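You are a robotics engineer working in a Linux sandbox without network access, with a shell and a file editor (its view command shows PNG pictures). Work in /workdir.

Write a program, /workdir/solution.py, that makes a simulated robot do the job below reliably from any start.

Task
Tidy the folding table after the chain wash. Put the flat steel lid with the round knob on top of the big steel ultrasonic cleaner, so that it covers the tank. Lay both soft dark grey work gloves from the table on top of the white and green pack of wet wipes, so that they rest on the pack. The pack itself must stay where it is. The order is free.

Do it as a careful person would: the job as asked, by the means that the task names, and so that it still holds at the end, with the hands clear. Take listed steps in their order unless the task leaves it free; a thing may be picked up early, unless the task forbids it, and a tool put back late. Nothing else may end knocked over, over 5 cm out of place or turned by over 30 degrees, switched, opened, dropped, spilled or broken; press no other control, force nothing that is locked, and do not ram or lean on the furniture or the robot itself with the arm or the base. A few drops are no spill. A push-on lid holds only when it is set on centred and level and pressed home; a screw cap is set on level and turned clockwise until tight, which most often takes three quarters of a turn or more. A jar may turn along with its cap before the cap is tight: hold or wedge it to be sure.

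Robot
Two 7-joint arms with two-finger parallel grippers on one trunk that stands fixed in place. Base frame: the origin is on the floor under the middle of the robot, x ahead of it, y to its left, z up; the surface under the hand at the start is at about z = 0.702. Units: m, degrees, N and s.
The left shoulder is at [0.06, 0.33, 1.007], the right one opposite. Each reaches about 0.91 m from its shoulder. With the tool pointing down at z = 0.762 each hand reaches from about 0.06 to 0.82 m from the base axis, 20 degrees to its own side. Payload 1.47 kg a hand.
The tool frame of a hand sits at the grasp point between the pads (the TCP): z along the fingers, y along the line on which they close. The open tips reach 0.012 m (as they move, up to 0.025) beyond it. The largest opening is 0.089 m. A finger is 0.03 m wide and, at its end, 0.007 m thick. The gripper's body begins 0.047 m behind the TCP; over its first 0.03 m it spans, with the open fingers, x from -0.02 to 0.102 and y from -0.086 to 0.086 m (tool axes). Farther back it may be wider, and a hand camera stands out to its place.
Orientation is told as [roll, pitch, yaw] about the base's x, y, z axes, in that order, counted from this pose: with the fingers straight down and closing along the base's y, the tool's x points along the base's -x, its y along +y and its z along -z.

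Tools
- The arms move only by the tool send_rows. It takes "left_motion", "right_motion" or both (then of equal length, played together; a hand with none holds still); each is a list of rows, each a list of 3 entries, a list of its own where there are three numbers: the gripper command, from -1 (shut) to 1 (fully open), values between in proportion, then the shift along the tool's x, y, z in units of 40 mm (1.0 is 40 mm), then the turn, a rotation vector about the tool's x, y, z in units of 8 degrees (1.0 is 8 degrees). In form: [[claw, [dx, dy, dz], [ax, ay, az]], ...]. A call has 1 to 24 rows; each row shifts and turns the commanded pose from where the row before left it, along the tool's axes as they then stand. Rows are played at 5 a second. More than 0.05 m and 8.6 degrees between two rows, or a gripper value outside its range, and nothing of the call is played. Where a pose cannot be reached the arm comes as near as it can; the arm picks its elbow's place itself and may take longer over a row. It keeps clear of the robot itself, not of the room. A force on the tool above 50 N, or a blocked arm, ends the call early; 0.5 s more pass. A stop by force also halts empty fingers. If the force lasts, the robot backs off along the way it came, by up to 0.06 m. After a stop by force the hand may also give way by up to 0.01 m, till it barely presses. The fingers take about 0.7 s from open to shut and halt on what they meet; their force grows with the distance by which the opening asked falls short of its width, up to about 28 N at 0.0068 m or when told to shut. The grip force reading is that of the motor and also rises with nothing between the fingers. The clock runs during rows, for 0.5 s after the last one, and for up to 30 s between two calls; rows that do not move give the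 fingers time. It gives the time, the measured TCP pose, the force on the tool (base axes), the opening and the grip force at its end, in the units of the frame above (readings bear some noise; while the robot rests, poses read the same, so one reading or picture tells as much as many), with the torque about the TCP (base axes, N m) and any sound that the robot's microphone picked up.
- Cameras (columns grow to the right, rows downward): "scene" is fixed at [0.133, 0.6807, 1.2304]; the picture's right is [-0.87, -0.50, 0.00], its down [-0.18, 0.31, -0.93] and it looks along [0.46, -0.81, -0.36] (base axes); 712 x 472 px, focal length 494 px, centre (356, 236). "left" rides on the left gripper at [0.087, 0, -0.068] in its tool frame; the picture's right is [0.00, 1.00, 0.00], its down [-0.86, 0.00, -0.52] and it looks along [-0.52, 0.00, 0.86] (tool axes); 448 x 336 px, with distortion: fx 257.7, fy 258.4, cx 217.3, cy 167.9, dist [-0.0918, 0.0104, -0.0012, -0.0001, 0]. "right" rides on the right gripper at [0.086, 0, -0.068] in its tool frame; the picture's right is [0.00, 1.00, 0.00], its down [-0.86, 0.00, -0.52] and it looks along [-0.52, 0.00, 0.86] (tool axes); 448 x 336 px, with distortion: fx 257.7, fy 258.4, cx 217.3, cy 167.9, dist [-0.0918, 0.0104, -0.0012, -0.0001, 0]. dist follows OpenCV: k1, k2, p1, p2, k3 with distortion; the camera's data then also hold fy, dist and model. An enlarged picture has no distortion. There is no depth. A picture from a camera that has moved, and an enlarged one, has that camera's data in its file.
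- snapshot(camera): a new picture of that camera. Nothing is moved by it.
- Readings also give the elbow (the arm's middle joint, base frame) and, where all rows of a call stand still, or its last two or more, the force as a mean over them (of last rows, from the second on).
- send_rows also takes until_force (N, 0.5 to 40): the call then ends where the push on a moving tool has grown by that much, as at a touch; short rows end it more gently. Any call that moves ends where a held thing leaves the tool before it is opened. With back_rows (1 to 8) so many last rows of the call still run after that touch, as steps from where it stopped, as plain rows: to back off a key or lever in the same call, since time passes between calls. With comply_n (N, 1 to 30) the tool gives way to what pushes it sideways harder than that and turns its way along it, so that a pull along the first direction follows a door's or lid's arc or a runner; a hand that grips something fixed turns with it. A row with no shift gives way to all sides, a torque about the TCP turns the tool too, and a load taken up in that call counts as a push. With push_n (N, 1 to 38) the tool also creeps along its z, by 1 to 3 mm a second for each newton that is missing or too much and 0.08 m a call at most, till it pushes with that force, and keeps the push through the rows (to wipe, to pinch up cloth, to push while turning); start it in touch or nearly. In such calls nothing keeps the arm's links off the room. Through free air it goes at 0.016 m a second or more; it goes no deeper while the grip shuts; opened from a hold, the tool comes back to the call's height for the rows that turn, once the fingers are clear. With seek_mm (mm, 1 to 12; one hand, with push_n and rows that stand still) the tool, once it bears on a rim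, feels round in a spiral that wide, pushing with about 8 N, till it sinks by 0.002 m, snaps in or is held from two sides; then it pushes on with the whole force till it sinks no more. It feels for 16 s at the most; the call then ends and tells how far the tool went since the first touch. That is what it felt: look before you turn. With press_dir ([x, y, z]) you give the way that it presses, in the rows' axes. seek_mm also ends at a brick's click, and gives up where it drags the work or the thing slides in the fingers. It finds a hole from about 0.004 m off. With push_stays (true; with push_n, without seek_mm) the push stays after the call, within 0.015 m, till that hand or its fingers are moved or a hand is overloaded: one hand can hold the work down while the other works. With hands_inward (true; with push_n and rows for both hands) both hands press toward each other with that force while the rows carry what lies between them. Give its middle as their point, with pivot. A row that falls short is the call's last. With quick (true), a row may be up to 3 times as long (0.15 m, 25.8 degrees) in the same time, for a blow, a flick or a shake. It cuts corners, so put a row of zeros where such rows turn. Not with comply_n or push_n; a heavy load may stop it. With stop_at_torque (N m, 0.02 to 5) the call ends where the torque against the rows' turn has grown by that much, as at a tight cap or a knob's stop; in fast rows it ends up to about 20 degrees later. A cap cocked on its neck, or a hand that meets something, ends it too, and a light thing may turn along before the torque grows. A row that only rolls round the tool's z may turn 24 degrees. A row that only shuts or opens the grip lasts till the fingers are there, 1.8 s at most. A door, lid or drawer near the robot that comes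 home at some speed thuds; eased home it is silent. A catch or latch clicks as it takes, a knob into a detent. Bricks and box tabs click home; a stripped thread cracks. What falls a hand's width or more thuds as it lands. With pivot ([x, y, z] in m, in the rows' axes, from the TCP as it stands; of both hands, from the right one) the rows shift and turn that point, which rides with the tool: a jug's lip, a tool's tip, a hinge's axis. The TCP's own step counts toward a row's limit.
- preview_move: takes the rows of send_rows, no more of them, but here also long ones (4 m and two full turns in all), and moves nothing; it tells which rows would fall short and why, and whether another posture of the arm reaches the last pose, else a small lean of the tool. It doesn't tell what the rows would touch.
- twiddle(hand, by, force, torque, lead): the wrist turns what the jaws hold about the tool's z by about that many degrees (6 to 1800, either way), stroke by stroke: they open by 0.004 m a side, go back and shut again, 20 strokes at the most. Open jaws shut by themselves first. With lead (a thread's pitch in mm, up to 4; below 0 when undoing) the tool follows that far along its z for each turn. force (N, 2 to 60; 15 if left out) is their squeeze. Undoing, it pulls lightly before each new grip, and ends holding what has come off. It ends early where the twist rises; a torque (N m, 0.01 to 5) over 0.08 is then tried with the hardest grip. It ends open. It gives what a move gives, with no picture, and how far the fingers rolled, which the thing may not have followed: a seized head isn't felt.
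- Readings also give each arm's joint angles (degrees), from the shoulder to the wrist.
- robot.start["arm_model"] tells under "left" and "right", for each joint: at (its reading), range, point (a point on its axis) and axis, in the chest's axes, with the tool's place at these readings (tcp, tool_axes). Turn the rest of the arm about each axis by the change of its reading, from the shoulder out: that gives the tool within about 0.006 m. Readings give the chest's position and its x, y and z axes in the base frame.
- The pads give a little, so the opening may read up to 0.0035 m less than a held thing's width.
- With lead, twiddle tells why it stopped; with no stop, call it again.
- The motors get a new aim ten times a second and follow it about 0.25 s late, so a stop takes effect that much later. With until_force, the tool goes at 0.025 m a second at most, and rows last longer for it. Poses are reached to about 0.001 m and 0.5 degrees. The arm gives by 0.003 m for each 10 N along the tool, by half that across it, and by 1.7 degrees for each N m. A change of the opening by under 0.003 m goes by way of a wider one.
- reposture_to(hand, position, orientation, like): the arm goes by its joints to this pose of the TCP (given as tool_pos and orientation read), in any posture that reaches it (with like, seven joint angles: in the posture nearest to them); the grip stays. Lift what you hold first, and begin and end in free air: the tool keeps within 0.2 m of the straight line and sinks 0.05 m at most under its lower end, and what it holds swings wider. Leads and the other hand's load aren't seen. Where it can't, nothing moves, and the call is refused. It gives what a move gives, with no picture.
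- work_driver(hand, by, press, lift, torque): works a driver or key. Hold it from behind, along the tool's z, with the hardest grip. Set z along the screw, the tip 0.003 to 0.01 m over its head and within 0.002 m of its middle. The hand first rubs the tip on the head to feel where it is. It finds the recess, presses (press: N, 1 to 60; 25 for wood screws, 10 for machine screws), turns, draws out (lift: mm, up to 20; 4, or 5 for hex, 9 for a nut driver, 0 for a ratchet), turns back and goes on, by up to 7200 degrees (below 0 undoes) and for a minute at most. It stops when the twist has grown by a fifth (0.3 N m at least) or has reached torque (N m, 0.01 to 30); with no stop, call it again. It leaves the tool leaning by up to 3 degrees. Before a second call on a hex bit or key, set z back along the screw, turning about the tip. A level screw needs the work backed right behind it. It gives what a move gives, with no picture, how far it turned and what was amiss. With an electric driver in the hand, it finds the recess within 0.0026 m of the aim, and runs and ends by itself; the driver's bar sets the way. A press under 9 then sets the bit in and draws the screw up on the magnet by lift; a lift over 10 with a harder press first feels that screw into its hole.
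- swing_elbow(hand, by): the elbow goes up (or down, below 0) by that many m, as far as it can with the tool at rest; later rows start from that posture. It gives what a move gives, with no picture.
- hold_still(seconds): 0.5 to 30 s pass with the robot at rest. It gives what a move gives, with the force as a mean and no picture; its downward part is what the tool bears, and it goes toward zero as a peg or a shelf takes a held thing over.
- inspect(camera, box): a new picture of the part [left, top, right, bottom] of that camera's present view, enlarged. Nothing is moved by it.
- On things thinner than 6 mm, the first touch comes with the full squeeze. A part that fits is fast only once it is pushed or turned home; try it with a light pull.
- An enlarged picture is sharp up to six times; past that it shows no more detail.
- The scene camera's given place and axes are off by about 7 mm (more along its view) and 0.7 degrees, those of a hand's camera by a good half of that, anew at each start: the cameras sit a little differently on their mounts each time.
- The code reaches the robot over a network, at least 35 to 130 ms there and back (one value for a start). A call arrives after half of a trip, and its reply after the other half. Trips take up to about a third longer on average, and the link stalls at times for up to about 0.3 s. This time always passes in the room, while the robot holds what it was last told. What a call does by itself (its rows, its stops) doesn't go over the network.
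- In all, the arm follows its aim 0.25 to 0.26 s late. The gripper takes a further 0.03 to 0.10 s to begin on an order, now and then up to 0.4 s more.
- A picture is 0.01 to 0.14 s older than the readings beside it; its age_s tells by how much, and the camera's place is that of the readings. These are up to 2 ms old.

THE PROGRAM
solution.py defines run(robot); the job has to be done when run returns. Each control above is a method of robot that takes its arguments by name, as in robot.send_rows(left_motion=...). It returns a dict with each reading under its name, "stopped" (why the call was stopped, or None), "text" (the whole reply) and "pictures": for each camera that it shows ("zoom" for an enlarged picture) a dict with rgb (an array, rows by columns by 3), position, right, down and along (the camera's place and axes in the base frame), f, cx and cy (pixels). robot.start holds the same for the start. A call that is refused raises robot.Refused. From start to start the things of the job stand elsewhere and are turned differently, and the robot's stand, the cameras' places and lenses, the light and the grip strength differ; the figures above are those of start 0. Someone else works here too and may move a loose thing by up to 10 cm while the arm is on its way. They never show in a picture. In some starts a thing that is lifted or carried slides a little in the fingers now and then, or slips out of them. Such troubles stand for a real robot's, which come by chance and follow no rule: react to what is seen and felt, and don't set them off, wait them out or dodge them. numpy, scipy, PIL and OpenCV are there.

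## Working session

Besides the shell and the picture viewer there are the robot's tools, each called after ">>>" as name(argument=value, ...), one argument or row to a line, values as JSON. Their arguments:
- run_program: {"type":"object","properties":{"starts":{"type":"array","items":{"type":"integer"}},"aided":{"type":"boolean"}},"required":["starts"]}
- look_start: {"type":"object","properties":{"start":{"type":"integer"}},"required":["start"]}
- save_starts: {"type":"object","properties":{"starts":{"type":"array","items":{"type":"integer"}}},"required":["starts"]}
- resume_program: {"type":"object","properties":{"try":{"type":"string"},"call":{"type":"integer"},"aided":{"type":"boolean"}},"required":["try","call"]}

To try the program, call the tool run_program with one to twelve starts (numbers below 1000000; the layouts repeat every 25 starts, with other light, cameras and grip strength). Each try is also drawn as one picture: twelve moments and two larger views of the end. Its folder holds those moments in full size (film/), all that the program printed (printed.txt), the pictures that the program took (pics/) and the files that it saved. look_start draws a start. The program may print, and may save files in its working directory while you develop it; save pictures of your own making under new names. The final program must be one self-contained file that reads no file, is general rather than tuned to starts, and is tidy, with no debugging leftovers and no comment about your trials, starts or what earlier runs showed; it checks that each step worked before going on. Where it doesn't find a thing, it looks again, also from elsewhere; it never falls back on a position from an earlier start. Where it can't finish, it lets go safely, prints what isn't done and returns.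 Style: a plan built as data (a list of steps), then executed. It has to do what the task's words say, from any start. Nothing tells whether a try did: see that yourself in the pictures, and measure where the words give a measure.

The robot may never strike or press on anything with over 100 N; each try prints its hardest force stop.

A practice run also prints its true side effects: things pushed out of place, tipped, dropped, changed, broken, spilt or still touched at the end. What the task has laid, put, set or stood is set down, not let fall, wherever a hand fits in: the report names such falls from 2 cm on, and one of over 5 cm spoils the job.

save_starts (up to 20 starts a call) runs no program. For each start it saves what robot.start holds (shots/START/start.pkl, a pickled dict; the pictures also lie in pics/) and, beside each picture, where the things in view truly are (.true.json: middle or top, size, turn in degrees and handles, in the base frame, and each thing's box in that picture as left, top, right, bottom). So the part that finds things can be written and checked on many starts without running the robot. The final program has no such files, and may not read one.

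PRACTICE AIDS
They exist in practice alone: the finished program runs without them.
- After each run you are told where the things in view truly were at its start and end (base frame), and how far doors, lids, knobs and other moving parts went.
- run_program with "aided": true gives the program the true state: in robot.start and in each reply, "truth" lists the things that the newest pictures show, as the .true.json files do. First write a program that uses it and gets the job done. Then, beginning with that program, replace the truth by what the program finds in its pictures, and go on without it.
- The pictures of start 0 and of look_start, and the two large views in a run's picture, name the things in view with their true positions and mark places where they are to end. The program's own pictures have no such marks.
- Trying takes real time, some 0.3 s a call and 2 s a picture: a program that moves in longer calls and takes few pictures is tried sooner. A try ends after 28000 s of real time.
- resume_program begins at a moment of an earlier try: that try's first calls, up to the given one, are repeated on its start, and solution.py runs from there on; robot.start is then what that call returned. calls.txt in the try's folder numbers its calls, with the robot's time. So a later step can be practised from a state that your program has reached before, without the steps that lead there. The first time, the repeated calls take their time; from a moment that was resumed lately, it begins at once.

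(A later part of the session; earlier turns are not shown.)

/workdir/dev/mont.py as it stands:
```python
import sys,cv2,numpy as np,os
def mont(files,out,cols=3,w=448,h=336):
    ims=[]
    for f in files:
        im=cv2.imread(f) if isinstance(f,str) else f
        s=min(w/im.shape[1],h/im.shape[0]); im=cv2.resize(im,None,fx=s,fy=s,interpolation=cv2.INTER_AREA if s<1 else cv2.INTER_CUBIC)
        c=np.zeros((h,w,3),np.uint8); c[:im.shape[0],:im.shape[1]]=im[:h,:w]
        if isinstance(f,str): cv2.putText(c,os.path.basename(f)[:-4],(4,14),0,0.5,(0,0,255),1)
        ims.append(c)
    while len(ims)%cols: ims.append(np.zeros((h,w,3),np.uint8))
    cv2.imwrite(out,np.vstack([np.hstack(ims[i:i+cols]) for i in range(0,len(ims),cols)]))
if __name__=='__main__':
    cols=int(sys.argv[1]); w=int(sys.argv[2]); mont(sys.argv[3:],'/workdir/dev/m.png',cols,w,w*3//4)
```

>>> run_program(
  starts=[5,6,7,8,9,10],
  aided=true,
)

```text
start 5: the program ran to its end; ended at 529 s after 251 calls; force stops 0; side effects: none; picture: runs/021_start5/film.png
truly, at the start (base frame, m): steel lid middle [0.483, -0.377, 0.716], turned -91.0 degrees; cleaner rim top [0.718, -0.011, 0.964], turned -88.0 degrees; work glove middle [0.506, 0.254, 0.726]; wet wipes pack middle [0.461, 0.01, 0.744], turned 92.0 degrees; work glove middle [0.501, 0.262, 0.71]; wipes flap middle [0.45, 0.017, 0.791], turned to -0.0 degrees (shut 0.0, open 150.0); wire dipping basket middle [0.655, 0.259, 0.97], turned -90.0 degrees; heat button middle [0.631, 0.057, 0.802], slid to -0.0 (shut 0.0, open 0.002)
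truly, at the end (base frame, m): steel lid middle [0.717, -0.009, 0.969], turned 2.0 degrees; cleaner rim top [0.718, -0.011, 0.964], turned -88.0 degrees; work glove middle [0.487, 0.006, 0.8]; wet wipes pack middle [0.461, 0.01, 0.744], turned 92.0 degrees; work glove middle [0.434, -0.01, 0.812]; wire dipping basket middle [0.655, 0.259, 0.97], turned -90.0 degrees
truly, parts that move: wipes flap turns from 0 (shut) to 150 (open) degrees: -0 at the start, -0 to -0 on the way, -0 at the end; heat button slides from 0 (shut) to 2 (open) mm: -0 at the start, -0 to -0 on the way, -0 at the end; twenty-four chain link turns from 0 (shut) to 80 (open) degrees: -0 at the start, -0 to -0 on the way, -0 at the end; twenty-three chain link turns from 0 (shut) to 80 (open) degrees: 0 at the start, 0 to 0 on the way, 0 at the end; twenty-one chain link turns from 0 (shut) to 80 (open) degrees: 0 at the start, 0 to 0 on the way, 0 at the end; nineteen chain link turns from 0 (shut) to 80 (open) degrees: -0 at the start, -0 to -0 on the way, -0 at the end; seventeen chain link turns from 0 (shut) to 80 (open) degrees: -0 at the start, -0 to -0 on the way, -0 at the end; fifteen chain link turns from 0 (shut) to 80 (open) degrees: -0 at the start, -0 to -0 on the way, -0 at the end
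lay both gloves on the pack: a glove that is not on the pack is nowhere to be seen
lay both gloves on the pack: a glove that is not on the pack is nowhere to be seen
lay both gloves on the pack: a glove that is not on the pack is nowhere to be seen
lay both gloves on the pack: a glove that is not on the pack is nowhere to be seen
lay both gloves on the pack: the glove is not where it was
lay both gloves on the pack: while letting go, the left hand fell short of its goal
lay both gloves on the pack: a glove that is not on the pack is nowhere to be seen
lay both gloves on the pack: a glove that is not on the pack is nowhere to be seen
lay both gloves on the pack: a glove that is not on the pack is nowhere to be seen
lay both gloves on the pack: the glove is not where it was
lay both gloves on the pack: a glove that is not on the pack is nowhere to be seen
Not done: lay both gloves on the pack

start 6: the program ran to its end; ended at 178 s after 91 calls; force stops 0; side effects: none; picture: runs/021_start6/film.png
truly, at the start (base frame, m): steel lid middle [0.608, -0.35, 0.716], turned -90.0 degrees; cleaner rim top [0.718, -0.061, 0.964], turned -88.0 degrees; work glove middle [0.506, 0.204, 0.726]; wet wipes pack middle [0.415, -0.023, 0.744], turned -18.0 degrees; work glove middle [0.501, 0.212, 0.71]; wire dipping basket middle [0.655, 0.209, 0.97], turned -90.0 degrees; dome lid middle [0.655, 0.209, 0.833], turned -90.0 degrees; wipes flap middle [0.426, -0.015, 0.791], turned to -0.0 degrees (shut 0.0, open 150.0); heat button middle [0.631, 0.007, 0.802], slid to -0.0 (shut 0.0, open 0.002)
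truly, at the end (base frame, m): steel lid middle [0.717, -0.062, 0.969], turned 2.0 degrees; cleaner rim top [0.718, -0.061, 0.964], turned -88.0 degrees; work glove middle [0.414, -0.05, 0.8]; wet wipes pack middle [0.415, -0.023, 0.744], turned -18.0 degrees; work glove middle [0.418, 0.01, 0.81]; wire dipping basket middle [0.655, 0.209, 0.97], turned -90.0 degrees
truly, parts that move: wipes flap turns from 0 (shut) to 150 (open) degrees: -0 at the start, -0 to -0 on the way, -0 at the end; heat button slides from 0 (shut) to 2 (open) mm: -0 at the start, -0 to -0 on the way, -0 at the end; drain valve turns from 0 (shut) to 90 (open) degrees: -0 at the start, -0 to -0 on the way, -0 at the end; time button slides from 0 (shut) to 2 (open) mm: -0 at the start, -0 to -0 on the way, -0 at the end; run button slides from 0 (shut) to 2 (open) mm: -0 at the start, -0 to -0 on the way, -0 at the end; seventeen chain link turns from 0 (shut) to 80 (open) degrees: -0 at the start, -0 to -0 on the way, -0 at the end; fifteen chain link turns from 0 (shut) to 80 (open) degrees: -0 at the start, -0 to -0 on the way, -0 at the end; nineteen chain link turns from 0 (shut) to 80 (open) degrees: -0 at the start, -0 to -0 on the way, -0 at the end
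The lid covers the tank and both gloves lie on the pack.

start 7: the program ran to its end; ended at 215 s after 106 calls; force stops 0; side effects: none; picture: runs/021_start7/film.png
truly, at the start (base frame, m): steel lid middle [0.608, -0.35, 0.716], turned -90.0 degrees; cleaner rim top [0.718, -0.061, 0.964], turned -88.0 degrees; work glove middle [0.506, 0.204, 0.726]; wet wipes pack middle [0.342, 0.034, 0.744], turned -101.0 degrees; work glove middle [0.501, 0.212, 0.71]; wipes flap middle [0.351, 0.024, 0.791], turned to -0.0 degrees (shut 0.0, open 150.0); wire dipping basket middle [0.655, 0.209, 0.97], turned -90.0 degrees; dome lid middle [0.655, 0.209, 0.833], turned -90.0 degrees
truly, at the end (base frame, m): steel lid middle [0.718, -0.06, 0.969], turned 2.0 degrees; cleaner rim top [0.718, -0.061, 0.964], turned -88.0 degrees; work glove middle [0.375, 0.014, 0.8]; wet wipes pack middle [0.342, 0.034, 0.744], turned -101.0 degrees; work glove middle [0.311, 0.019, 0.809]; wire dipping basket middle [0.655, 0.209, 0.97], turned -90.0 degrees
truly, parts that move: wipes flap turns from 0 (shut) to 150 (open) degrees: -0 at the start, -0 to -0 on the way, -0 at the end; drain valve turns from 0 (shut) to 90 (open) degrees: -0 at the start, -0 to -0 on the way, 0 at the end; time button slides from 0 (shut) to 2 (open) mm: -0 at the start, -0 to -0 on the way, -0 at the end; run button slides from 0 (shut) to 2 (open) mm: -0 at the start, -0 to -0 on the way, -0 at the end; fifteen chain link turns from 0 (shut) to 80 (open) degrees: -0 at the start, -0 to -0 on the way, -0 at the end; seventeen chain link turns from 0 (shut) to 80 (open) degrees: -0 at the start, -0 to -0 on the way, -0 at the end; nineteen chain link turns from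 0 (shut) to 80 (open) degrees: -0 at the start, -0 to -0 on the way, -0 at the end; thirteen chain link turns from 0 (shut) to 80 (open) degrees: -0 at the start, -0 to -0 on the way, -0 at the end
The lid covers the tank and both gloves lie on the pack.

start 8: the program ran to its end; ended at 230 s after 113 calls; force stops 0; side effects: none; picture: runs/021_start8/film.png
truly, at the start (base frame, m): steel lid middle [0.658, -0.35, 0.716], turned -90.0 degrees; cleaner rim top [0.768, -0.061, 0.964], turned -88.0 degrees; work glove middle [0.556, 0.204, 0.726]; wet wipes pack middle [0.371, 0.033, 0.744], turned 113.0 degrees; work glove middle [0.551, 0.212, 0.71]; wipes flap middle [0.358, 0.036, 0.791], turned to -0.0 degrees (shut 0.0, open 150.0); wire dipping basket middle [0.705, 0.209, 0.97], turned -90.0 degrees
truly, at the end (base frame, m): steel lid middle [0.768, -0.063, 0.969], turned 2.0 degrees; cleaner rim top [0.768, -0.061, 0.964], turned -88.0 degrees; work glove middle [0.34, 0.023, 0.8]; wet wipes pack middle [0.371, 0.033, 0.744], turned 113.0 degrees; work glove middle [0.39, 0.064, 0.809]
truly, parts that move: wipes flap turns from 0 (shut) to 150 (open) degrees: -0 at the start, -0 to -0 on the way, -0 at the end; drain valve turns from 0 (shut) to 90 (open) degrees: -0 at the start, -0 to -0 on the way, 0 at the end; time button slides from 0 (shut) to 2 (open) mm: -0 at the start, -0 to -0 on the way, -0 at the end; run button slides from 0 (shut) to 2 (open) mm: -0 at the start, -0 to -0 on the way, -0 at the end; nineteen chain link turns from 0 (shut) to 80 (open) degrees: -0 at the start, -0 to -0 on the way, -0 at the end; twenty-one chain link turns from 0 (shut) to 80 (open) degrees: 0 at the start, 0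 to 0 on the way, 0 at the end; nine chain link turns from 0 (shut) to 80 (open) degrees: -0 at the start, -0 to -0 on the way, -0 at the end; twenty-three chain link turns from 0 (shut) to 80 (open) degrees: 0 at the start, 0 to 0 on the way, 0 at the end
put the lid on the cleaner: the lid is not where it was
The lid covers the tank and both gloves lie on the pack.

start 9: the program ran to its end; ended at 357 s after 182 calls; force stops 0; side effects: none; picture: runs/021_start9/film.png
truly, at the start (base frame, m): steel lid middle [0.608, -0.349, 0.716], turned -90.0 degrees; cleaner rim top [0.718, -0.061, 0.964], turned -88.0 degrees; work glove middle [0.506, 0.204, 0.726]; wet wipes pack middle [0.436, -0.07, 0.744], turned -6.0 degrees; work glove middle [0.501, 0.212, 0.71]; wipes flap middle [0.445, -0.06, 0.791], turned to -0.0 degrees (shut 0.0, open 150.0); wire dipping basket middle [0.655, 0.209, 0.97], turned -90.0 degrees; time button middle [0.635, -0.125, 0.802], slid to -0.0 (shut 0.0, open 0.002); run button middle [0.634, -0.088, 0.802], slid to -0.0 (shut 0.0, open 0.002); temperature button middle [0.632, -0.031, 0.802], slid to -0.0 (shut 0.0, open 0.002); length of bicycle chain middle [0.456, -0.2, 0.705], turned 0.0 degrees; heat button middle [0.631, 0.007, 0.802], slid to -0.0 (shut 0.0, open 0.002); three chain link middle [0.482, -0.2, 0.705], turned to -0.0 degrees (shut 0.0, open 80.0); twenty-four chain link middle [0.469, -0.247, 0.705], turned to -0.0 degrees (shut 0.0, open 80.0); five chain link middle [0.507, -0.2, 0.705], turned to -0.0 degrees (shut 0.0, open 80.0)
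truly, at the end (base frame, m): steel lid middle [0.718, -0.061, 0.969], turned 2.0 degrees; cleaner rim top [0.718, -0.061, 0.964], turned -88.0 degrees; work glove middle [0.423, -0.091, 0.8]; wet wipes pack middle [0.436, -0.07, 0.744], turned -6.0 degrees; work glove middle [0.465, 0.028, 0.773]; wire dipping basket middle [0.655, 0.209, 0.97], turned -90.0 degrees
truly, parts that move: wipes flap turns from 0 (shut) to 150 (open) degrees: -0 at the start, -0 to -0 on the way, -0 at the end; time button slides from 0 (shut) to 2 (open) mm: -0 at the start, -0 to -0 on the way, -0 at the end; run button slides from 0 (shut) to 2 (open) mm: -0 at the start, -0 to -0 on the way, -0 at the end; temperature button slides from 0 (shut) to 2 (open) mm: -0 at the start, -0 to -0 on the way, -0 at the end; heat button slides from 0 (shut) to 2 (open) mm: -0 at the start, -0 to -0 on the way, -0 at the end; three chain link turns from 0 (shut) to 80 (open) degrees: -0 at the start, -0 to -0 on the way, -0 at the end; twenty-four chain link turns from 0 (shut) to 80 (open) degrees: -0 at the start, -0 to -0 on the way, -0 at the end; five chain link turns from 0 (shut) to 80 (open) degrees: -0 at the start, -0 to -0 on the way, -0 at the end
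lay both gloves on the pack: the glove is not where it was
lay both gloves on the pack: the glove is not where it was
lay both gloves on the pack: the glove is not where it was
lay both gloves on the pack: the glove is not where it was
lay both gloves on the pack: the glove is not where it was
lay both gloves on the pack: the glove is not where it was
lay both gloves on the pack: the glove is not where it was
lay both gloves on the pack: the glove is not where it was
lay both gloves on the pack: the glove is not where it was
lay both gloves on the pack: the glove is not where it was
Not done: lay both gloves on the pack

start 10: the program ran to its end; ended at 254 s after 130 calls; force stops 0; side effects: none; picture: runs/021_start10/film.png
truly, at the start (base frame, m): steel lid middle [0.467, -0.472, 0.716], turned -96.0 degrees; cleaner rim top [0.718, -0.061, 0.964], turned -88.0 degrees; work glove middle [0.506, 0.204, 0.726]; wet wipes pack middle [0.337, -0.047, 0.744], turned -138.0 degrees; work glove middle [0.501, 0.212, 0.71]; wire dipping basket middle [0.655, 0.209, 0.97], turned -90.0 degrees; wipes flap middle [0.338, -0.06, 0.791], turned to -0.0 degrees (shut 0.0, open 150.0)
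truly, at the end (base frame, m): steel lid middle [0.718, -0.062, 0.969], turned 2.0 degrees; cleaner rim top [0.718, -0.061, 0.964], turned -88.0 degrees; work glove middle [0.351, -0.081, 0.8]; wet wipes pack middle [0.337, -0.047, 0.744], turned -138.0 degrees; work glove middle [0.304, -0.037, 0.81]; wire dipping basket middle [0.655, 0.209, 0.97], turned -90.0 degrees
truly, parts that move: wipes flap turns from 0 (shut) to 150 (open) degrees: -0 at the start, -0 to -0 on the way, -0 at the end; twenty-four chain link turns from 0 (shut) to 80 (open) degrees: -0 at the start, -0 to -0 on the way, -0 at the end; twenty-three chain link turns from 0 (shut) to 80 (open) degrees: 0 at the start, 0 to 0 on the way, 0 at the end; twenty-one chain link turns from 0 (shut) to 80 (open) degrees: 0 at the start, 0 to 0 on the way, 0 at the end; nineteen chain link turns from 0 (shut) to 80 (open) degrees: -0 at the start, -0 to -0 on the way, -0 at the end; seventeen chain link turns from 0 (shut) to 80 (open) degrees: -0 at the start, -0 to -0 on the way, -0 at the end; three chain link turns from 0 (shut) to 80 (open) degrees: -0 at the start, -0 to -0 on the way, -0 at the end; five chain link turns from 0 (shut) to 80 (open) degrees: -0 at the start, -0 to -0 on the way, -0 at the end
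put the lid on the cleaner: the lid is not where it was
put the lid on the cleaner: the knob is not between the fingers
put the lid on the cleaner: while letting go, stopped in row 1 (right hand): the held thing left the tool; the commanded pose is now the measured one
lay both gloves on the pack: stopped in row 4 (left hand): the held thing left the tool; the commanded pose is now the measured one
The lid covers the tank and both gloves lie on the pack.
```

```bash
cd /workdir; grep -vE "look_at|pic " runs/021_start5/log.txt | cut -c1-230 | sed -n 1,75p
```

```text
STEP find_pack pack=([456.8, 11.0, 792.0], 90.0, 0.0)
  park>travel 24 t 7.0 [333.8, 380.2, 1132.8] [0.3, 13.6, 166.2] F [-0.2, -0.2, -0.9] w 0.0888  
  park>travel 2 t 8.0 [328.8, 399.6, 1130.4] [0.0, 15.1, -179.7] F [0.0, 0.9, 1.2] w 0.0888  
STEP calibrate_right_camera [0.0, 0.0, 0.0, 0.0, 0.0, 0.0] [-2.7, -0.9, 6.6, -2.4, -2.8, -0.2]
STEP find_cleaner rim=([717.3, -12.9, 964.2], 92.2, 0.0)
STEP lid_is_seated lid=([483.6, -377.9, 711.3], -0.8, 0.0) False
STEP find_lid lid=([482.4, -378.4, 710.5], -0.8, 0.4)
STEP choose_knob_grip [([-2.8, 2.8, 28.0], -45.0, 20.0), ([717.3, -12.9, 965.2], 92.2, 0.0)]
  grasp_lid>travel 7 t 40.1 [476.4, -375.2, 798.0] [-0.1, 20.3, 134.2] F [0.0, 0.4, 0.7] w 0.0548  
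  grasp_lid 2 t 41.4 [476.1, -376.2, 772.9] [-0.4, 19.9, 134.2] F [0.1, -0.7, 0.5] w 0.0548  
  grasp_lid 12 t 44.4 [477.6, -374.7, 738.5] [0.0, 20.2, 134.4] F [-0.2, 0.6, 0.3] w 0.0548  
  grasp_lid 4 t 46.3 [477.4, -374.6, 739.4] [0.0, 20.2, 134.3] F [-0.9, -0.6, 3.5] w 0.0232  [('lid', [482, -379, 716], -91.0, 0)]
STEP grasp_lid lid=([480.2, -378.6, 710.9], -0.7, 0.6)
  carry_lid 3 t 47.5 [476.4, -374.7, 778.3] [-0.1, 20.4, 134.3] F [-0.1, 0.7, -3.0] w 0.0232  [('lid', [481, -379, 755], -91.0, 0)]
  carry_lid 6 t 49.6 [477.5, -373.4, 928.3] [-0.1, 20.4, 134.3] F [-0.1, 0.1, -1.9] w 0.0232  [('lid', [482, -378, 905], -91.0, 1)]
  carry_lid>travel 20 t 54.7 [713.3, -16.6, 1032.5] [0.4, 19.7, -132.6] F [-0.7, -0.2, -2.8] w 0.0232  [('lid', [717, -12, 1009], 2.0, 0)]
STEP carry_lid lid=([480.2, -378.6, 710.9], -0.7, 0.6)
  seat_lid 3 t 56.2 [713.0, -14.5, 1010.8] [-0.3, 18.7, -132.3] F [0.1, 0.1, -3.2] w 0.0232  [('lid', [716, -10, 987], 2.0, 1)]
  seat_lid 1 t 57.3 [713.6, -14.9, 1007.7] [-0.3, 18.5, -132.8] F [-0.4, 0.1, -3.1] w 0.0232  [('lid', [717, -11, 984], 2.0, 1)]
  seat_lid 14 t 60.7 [713.6, -13.6, 993.1] [-0.3, 19.0, -132.6] F [1.0, -1.5, -1.3] w 0.0232 stopped in row 14 (right hand): the force on the tool changed by as much as was asked; the [('lid', [717, -9, 970], 2.0, 0)]
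  seat_lid 5 t 62.7 [713.1, -12.5, 993.3] [-0.3, 19.1, -132.5] F [-0.1, 0.9, -0.1] w 0.0547  [('lid', [717, -9, 969], 2.0, 0)]
  seat_lid 4 t 64.3 [705.8, -21.2, 1061.1] [-0.3, 19.1, -132.5] F [0.8, -0.1, 0.3] w 0.0547  
STEP seat_lid lid=([480.2, -378.6, 710.9], -0.7, 0.6)
STEP lid_is_seated lid=([717.9, -10.6, 964.7], 92.4, 0.2) True
  park>travel 12 t 70.3 [331.3, -400.8, 1130.1] [0.1, 15.0, 179.7] F [0.1, -0.4, -0.9] w 0.089  
STEP calibrate_left_camera [1.5, -0.3, -3.6, -0.2, 0.2, -10.4] [-2.7, -0.9, 6.6, -2.4, -2.8, -0.2]
STEP find_pot pot=([654.5, 258.0, 812.0], 0.0, 0.0)
STEP gloves_are_laid pack=([458.8, 10.0, 792.0], 93.0, 0.0) False []
STEP find_glove cuff=([493.7, 150.1, 736.9], 82.0, 0.0)
STEP choose_cuff_grip [([497.5, 177.9, 733.8], 77.0, 5.0), 7.8]
STEP make_room
STEP choose_cuff_grip [([497.5, 177.9, 733.8], 77.0, 5.0), 7.8]
  grasp_glove>travel 5 t 99.3 [497.0, 179.7, 775.0] [0.1, 5.0, -102.7] F [0.0, -0.4, -0.6] w 0.0888  
  grasp_glove 14 t 102.9 [498.9, 176.7, 733.2] [0.0, 5.0, -103.2] F [0.5, -0.1, -0.5] w 0.0888  
  grasp_glove>pinch_cuff 11 t 106.4 [475.8, 181.0, 745.3] [-0.1, 5.1, -103.2] F [0.1, 0.2, -0.9] w 0.013  [('gl', [494, 256, 736], 0.764), ('gl', [501, 263, 710], 0.72)]
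STEP pinch_cuff cuff=([493.7, 150.1, 736.9], 82.0, 0.0)
  grasp_glove 4 t 107.8 [474.6, 180.4, 825.1] [-0.1, 5.0, -103.2] F [-0.6, -1.2, 0.2] w 0.013  [('gl', [499, 246, 795], 0.844)]
STEP grasp_glove
STEP choose_bed [([501.4, -81.0, 818.5], 98.2, 15.0)]
  lay_glove>travel 16 t 111.8 [504.4, -80.5, 929.8] [0.0, 14.9, -82.1] F [-0.7, 1.4, -0.9] w 0.013  [('gl', [504, -7, 911], 0.951)]
  lay_glove 6 t 113.6 [501.2, -81.0, 843.6] [0.0, 14.9, -81.5] F [0.1, -0.7, 0.1] w 0.013  [('gl', [499, -5, 832], 0.866)]
  lay_glove 13 t 116.8 [500.3, -81.3, 817.3] [-0.1, 15.0, -81.5] F [0.8, -0.2, -0.6] w 0.013  [('gl', [497, -4, 816], 0.842)]
  lay_glove 5 t 119.5 [500.4, -81.4, 817.3] [-0.2, 15.0, -82.0] F [-0.3, 0.1, -0.1] w 0.0883  [('gl', [480, -5, 800], 0.811)]
  lay_glove 6 t 121.3 [497.9, -80.8, 906.7] [-0.2, 15.0, -82.0] F [-0.8, 0.2, -0.5] w 0.0883  
STEP lay_glove
STEP gloves_are_laid pack=([458.8, 10.0, 792.0], 93.0, 0.0) False [([-19.0, -23.8, 19.6], 12)]
STEP find_glove cuff=([491.5, 158.9, 718.5], 87.3, 0.0)
STEP choose_cuff_grip [([492.7, 186.8, 715.9], 82.3, 5.0), -2.4]
STEP choose_drag [([493.4, 198.9, 742.8], 87.3, 0.0), [-49.9, 2.3, 0.0]]
  make_room 4 t 138.4 [493.6, 205.3, 863.6] [0.0, 2.4, -91.6] F [0.9, -0.4, -0.1] w 0.0  
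  make_room>travel 4 t 139.9 [493.9, 198.2, 772.6] [0.1, -0.3, -92.9] F [-0.3, -0.3, 0.5] w 0.0  
  make_room 3 t 141.1 [494.3, 199.5, 751.5] [-0.2, 0.1, -92.4] F [-1.4, -0.2, -0.8] w 0.0  
  make_room 21 t 144.4 [493.7, 199.5, 740.9] [-0.2, 0.1, -92.5] F [-0.1, 0.4, 0.5] w 0.0 stopped in row 14 (left hand): the force on the tool changed by as much as was asked; the  
  make_room 13 t 147.6 [447.2, 201.4, 738.1] [0.5, 0.0, -92.8] F [2.4, 0.1, 5.0] w 0.0  [('gl', [459, 265, 710], 0.722)]
  make_room 4 t 149.1 [444.1, 202.6, 796.3] [0.1, 0.1, -92.8] F [1.2, 0.5, 0.3] w 0.0  [('gl', [458, 265, 710], 0.72)]
STEP find_glove cuff=([445.9, 161.2, 718.5], 85.8, 0.0)
STEP choose_cuff_grip [([448.1, 191.1, 715.9], 85.8, 5.0), 16.7]
STEP make_room
STEP choose_cuff_grip [([448.1, 191.1, 715.9], 85.8, 5.0), 16.7]
  grasp_glove>travel 5 t 156.9 [450.5, 190.9, 756.8] [0.2, -5.0, -94.0] F [0.2, 0.6, -0.2] w 0.0888  
  grasp_glove 14 t 160.5 [446.2, 191.8, 715.7] [0.1, -5.0, -94.5] F [-1.1, 0.4, 1.0] w 0.0888 stopped in row 14 (left hand): the force on the tool changed by as much as was asked; the  
  grasp_glove>pinch_cuff 11 t 164.5 [423.6, 195.2, 728.6] [0.0, -5.1, -94.4] F [0.2, 0.0, -0.2] w 0.0146  [('gl', [434, 267, 715], 0.74)]
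STEP pinch_cuff cuff=([445.9, 161.2, 718.5], 85.8, 0.0)
  grasp_glove 4 t 166.7 [422.3, 195.5, 809.0] [-0.1, -5.1, -94.4] F [-0.5, 0.1, -0.7] w 0.0146  [('gl', [427, 260, 773], 0.82)]
STEP grasp_glove
STEP choose_bed [([426.0, -84.9, 818.5], 87.8, 15.0)]
  lay_glove>travel 13 t 170.2 [426.3, -86.4, 926.0] [-0.1, 15.1, -92.2] F [-0.7, 0.3, -0.1] w 0.0146  [('gl', [427, -15, 910], 0.944)]
  lay_glove 6 t 172.0 [425.9, -84.2, 844.5] [0.0, 15.0, -92.2] F [0.1, 0.1, 0.2] w 0.0146  [('gl', [480, 0, 800], 0.811), ('gl', [429, -11, 836], 0.863)]
  lay_glove 14 t 175.4 [426.3, -85.2, 817.6] [0.0, 15.1, -92.2] F [-0.3, 0.3, -0.4] w 0.0146  [('gl', [481, 3, 800], 0.811), ('gl', [430, -11, 816], 0.837)]
  lay_glove 5 t 177.4 [426.4, -84.9, 818.3] [0.0, 15.1, -92.2] F [-0.1, 0.8, 0.2] w 0.0888  [('gl', [487, 6, 800], 0.811), ('gl', [434, -10, 812], 0.835)]
  lay_glove 6 t 179.2 [425.8, -85.7, 908.6] [0.0, 15.1, -92.2] F [-0.1, 0.4, 0.1] w 0.0888  
STEP lay_glove
STEP gloves_are_laid pack=([458.8, 10.0, 792.0], 93.0, 0.0) False [([-22.4, 33.4, 20.4], -6)]
TROUBLE find_glove a glove that is not on the pack is nowhere to be seen
STEP recover
```

View /workdir/runs/021_start5/film.png

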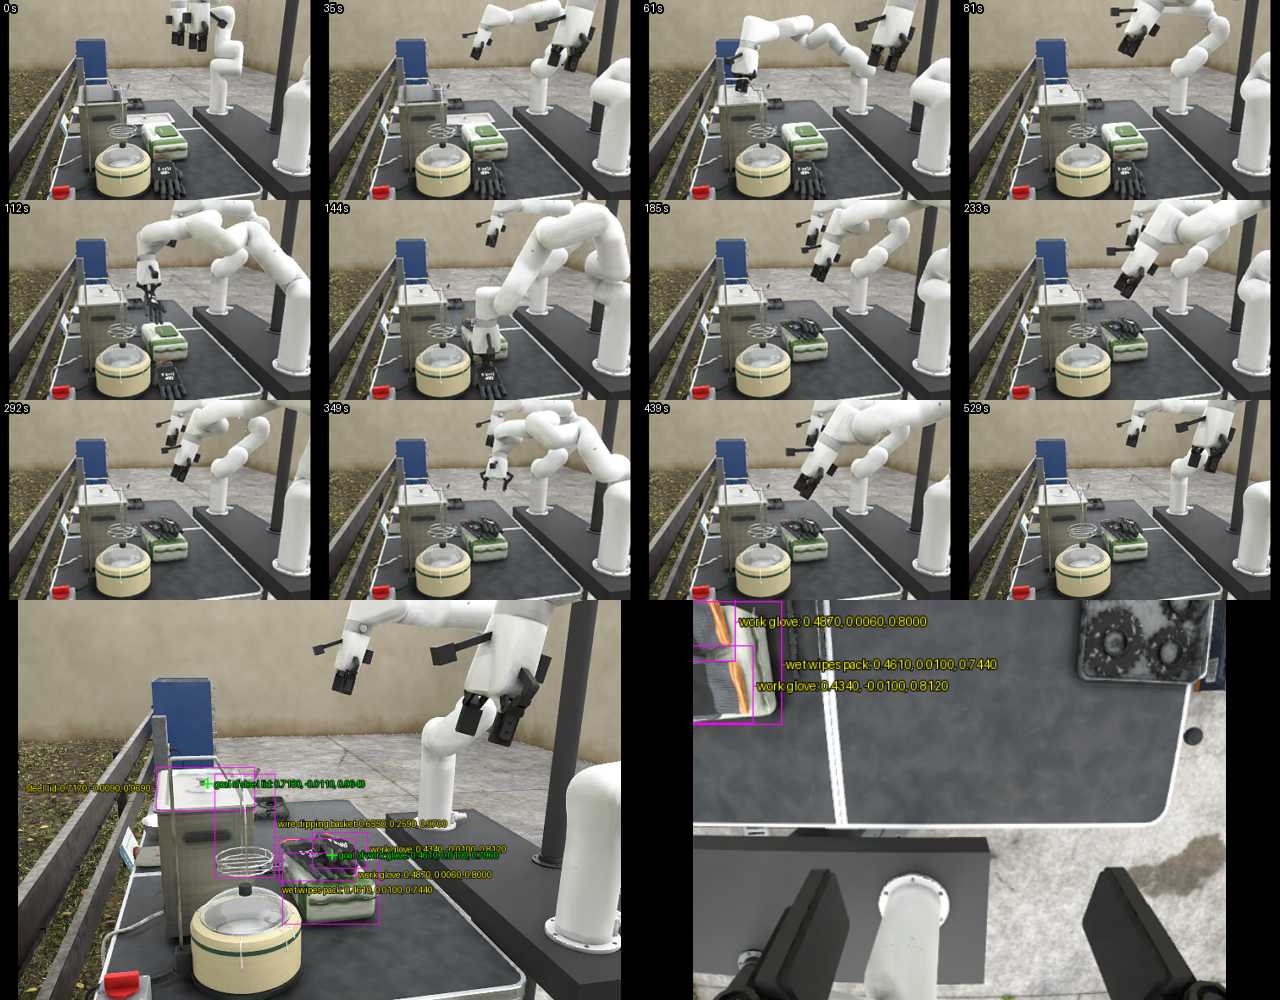

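```bash
cd /workdir/dev; cat vm.py; ls ../runs/021_start5/*gloves_are* ../runs/021_start9/*gloves_are* | head -20;  grep -vE "look_at|pic " ../runs/021_start9/log.txt | cut -c1-230 | sed -n '/find_pot/,$p' | head -50
```

```text
import sys,pickle,cv2,os
sys.path.insert(0,'/workdir/dev')
from mont import mont
ims=[]
for f in sys.argv[3:]:
    im=pickle.load(open(f,'rb'))['pic']['rgb'][:,:,::-1].copy()
    cv2.putText(im,f.split('start',1)[1][:-4],(4,14),0,0.5,(0,0,255),1); ims.append(im)
w=int(sys.argv[2]); mont(ims,'/workdir/dev/m.png',int(sys.argv[1]),w,w*3//4)
../runs/021_start5/v102_gloves_are_laid.pkl
../runs/021_start5/v110_gloves_are_laid.pkl
../runs/021_start5/v23_gloves_are_laid.pkl
../runs/021_start5/v28_gloves_are_laid.pkl
../runs/021_start5/v36_gloves_are_laid.pkl
../runs/021_start5/v44_gloves_are_laid.pkl
../runs/021_start5/v52_gloves_are_laid.pkl
../runs/021_start5/v60_gloves_are_laid.pkl
../runs/021_start5/v68_gloves_are_laid.pkl
../runs/021_start5/v74_gloves_are_laid.pkl
../runs/021_start5/v82_gloves_are_laid.pkl
../runs/021_start5/v90_gloves_are_laid.pkl
../runs/021_start5/v98_gloves_are_laid.pkl
../runs/021_start9/v23_gloves_are_laid.pkl
../runs/021_start9/v28_gloves_are_laid.pkl
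../runs/021_start9/v33_gloves_are_laid.pkl
../runs/021_start9/v37_gloves_are_laid.pkl
../runs/021_start9/v41_gloves_are_laid.pkl
../runs/021_start9/v45_gloves_are_laid.pkl
../runs/021_start9/v49_gloves_are_laid.pkl
STEP find_pot pot=([652.1, 208.3, 812.0], 0.0, 0.0)
STEP gloves_are_laid pack=([437.8, -69.3, 792.0], -6.0, 0.0) False []
STEP find_glove cuff=([492.7, 98.8, 735.7], 81.4, 0.0)
STEP choose_cuff_grip [([496.6, 125.5, 733.4], 76.4, 10.0), 12.3]
STEP make_room
STEP choose_cuff_grip [([496.6, 125.5, 733.4], 76.4, 10.0), 12.3]
  grasp_glove>travel 5 t 97.6 [496.7, 125.6, 773.0] [0.0, 9.9, -103.6] F [0.9, 0.6, -0.2] w 0.0888  
  grasp_glove 14 t 101.7 [497.6, 125.3, 733.8] [0.0, 9.9, -103.6] F [1.4, 0.2, 0.0] w 0.0888  
  grasp_glove>pinch_cuff 11 t 105.0 [459.2, 131.8, 744.8] [0.3, 10.3, -103.4] F [-0.2, 0.2, -0.1] w 0.0115  [('gl', [483, 209, 736], 0.762), ('gl', [499, 214, 710], 0.72)]
STEP pinch_cuff cuff=([492.7, 98.8, 735.7], 81.4, 0.0)
  grasp_glove 4 t 106.4 [458.8, 132.8, 825.9] [0.3, 10.3, -103.4] F [-1.3, -0.2, -0.1] w 0.0115  [('gl', [483, 201, 792], 0.844)]
STEP grasp_glove
STEP choose_bed [([341.3, -97.1, 818.5], -0.8, 15.0)]
  lay_glove>travel 24 t 112.0 [350.9, -40.3, 924.8] [0.1, 14.8, 179.4] F [-0.4, 0.2, -0.2] w 0.0115  [('gl', [425, -48, 897], 0.942)]
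  lay_glove>travel 3 t 113.1 [341.0, -95.8, 929.2] [0.0, 15.1, 178.9] F [0.2, 0.4, -0.8] w 0.0115  [('gl', [415, -104, 901], 0.947)]
  lay_glove 6 t 114.9 [341.1, -98.2, 843.1] [0.0, 15.0, 179.4] F [0.3, 0.3, -0.5] w 0.0115  [('gl', [420, -105, 828], 0.861)]
  lay_glove 13 t 118.0 [341.5, -96.7, 818.9] [-0.1, 15.0, 178.9] F [0.5, 0.6, 0.5] w 0.0115  [('gl', [422, -103, 812], 0.837)]
  lay_glove 5 t 120.0 [341.5, -96.5, 818.7] [-0.1, 15.0, 178.9] F [-0.4, 0.4, -0.4] w 0.0887  [('gl', [423, -91, 800], 0.811)]
  lay_glove 6 t 121.7 [341.9, -96.4, 909.5] [-0.1, 15.0, 178.9] F [-0.2, 0.5, -0.2] w 0.0887  
STEP lay_glove
STEP gloves_are_laid pack=([437.8, -69.3, 792.0], -6.0, 0.0) False [([-15.8, -25.4, 20.0], 10)]
STEP find_glove cuff=([487.6, 108.8, 718.5], 86.1, 0.0)
STEP choose_cuff_grip [([489.0, 135.7, 716.7], 76.1, 10.0), 11.8]
STEP make_room
STEP choose_cuff_grip [([489.0, 135.7, 716.7], 76.1, 10.0), 11.8]
  grasp_glove>travel 5 t 136.5 [491.1, 136.2, 757.3] [-0.1, 9.7, -103.6] F [0.5, -0.3, 1.0] w 0.0887  
  grasp_glove 14 t 140.2 [487.8, 134.6, 717.0] [-0.1, 10.1, -104.1] F [-0.5, 1.3, 0.1] w 0.0887 stopped in row 14 (left hand): the force on the tool changed by as much as was asked; the  
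  grasp_glove>pinch_cuff 11 t 143.6 [451.3, 142.0, 731.2] [0.3, 10.1, -103.7] F [-0.3, -0.6, 5.5] w 0.017  [('gl', [469, 223, 711], 0.723)]
STEP pinch_cuff cuff=([487.6, 108.8, 718.5], 86.1, 0.0)
  grasp_glove 4 t 144.9 [450.6, 141.8, 810.6] [0.2, 10.1, -103.8] F [0.2, -0.6, 0.4] w 0.0028  [('gl', [494, 205, 747], 0.794)]
STEP grasp_glove
STEP choose_bed [([349.2, -22.1, 818.5], -11.2, 15.0)]
  lay_glove>travel 24 t 150.6 [353.3, 5.4, 927.6] [0.1, 15.0, 168.9] F [-0.1, 0.3, 0.3] w 0.0028  [('gl', [428, -1, 854], 0.91)]
  lay_glove>travel 2 t 151.6 [348.4, -22.2, 928.8] [0.2, 15.0, 168.9] F [0.6, 0.2, 0.0] w 0.0028  [('gl', [424, -23, 857], 0.911)]
  lay_glove 6 t 153.4 [348.4, -22.7, 846.0] [-0.2, 15.0, 168.5] F [-2.4, 0.2, 4.9] w 0.0028  [('gl', [428, -24, 841], 0.925)]
  lay_glove 14 t 155.9 [349.0, -23.5, 834.1] [0.0, 15.6, 168.3] F [-2.0, -0.9, 6.6] w 0.0024 stopped in row 10 (left hand): the force on the tool changed by as much as was asked; the  [('gl', [423, -91, 800], 0.812), ('gl', [425, 
  lay_glove 3 t 157.1 [348.9, -21.9, 838.8] [-0.1, 15.2, 168.6] F [-1.1, 0.3, 4.9] w 0.0024  [('gl', [423, -91, 800], 0.811), ('gl', [427, -20, 841], 0.927)]
  lay_glove 5 t 159.8 [348.6, -21.8, 839.3] [0.1, 15.0, 168.7] F [0.1, -0.3, 0.2] w 0.0888  [('gl', [465, 28, 773], 0.844)]
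  lay_glove 6 t 161.6 [349.0, -20.0, 926.2] [0.2, 15.0, 168.6] F [-0.9, 0.2, 0.0] w 0.0888  
STEP lay_glove
STEP gloves_are_laid pack=([437.8, -69.3, 792.0], -6.0, 0.0) False [([-15.5, -26.3, 20.9], 9)]
TROUBLE find_glove the glove is not where it was
  recover 5 t 178.3 [388.2, -54.8, 1049.2] [0.1, 27.9, -127.5] F [-0.3, -0.5, 0.5] w 0.0888  
STEP recover
STEP gloves_are_laid pack=([437.8, -69.3, 792.0], -6.0, 0.0) False [([-15.6, -25.9, 19.6], 10)]
TROUBLE find_glove the glove is not where it was
  recover 5 t 195.0 [387.1, -54.3, 1050.4] [-0.1, 28.0, -127.9] F [-0.8, 0.0, 0.4] w 0.0888  
STEP recover
STEP gloves_are_laid pack=([437.8, -69.3, 792.0], -6.0, 0.0) False [([-15.8, -26.0, 19.9], 9)]
TROUBLE find_glove the glove is not where it was
```

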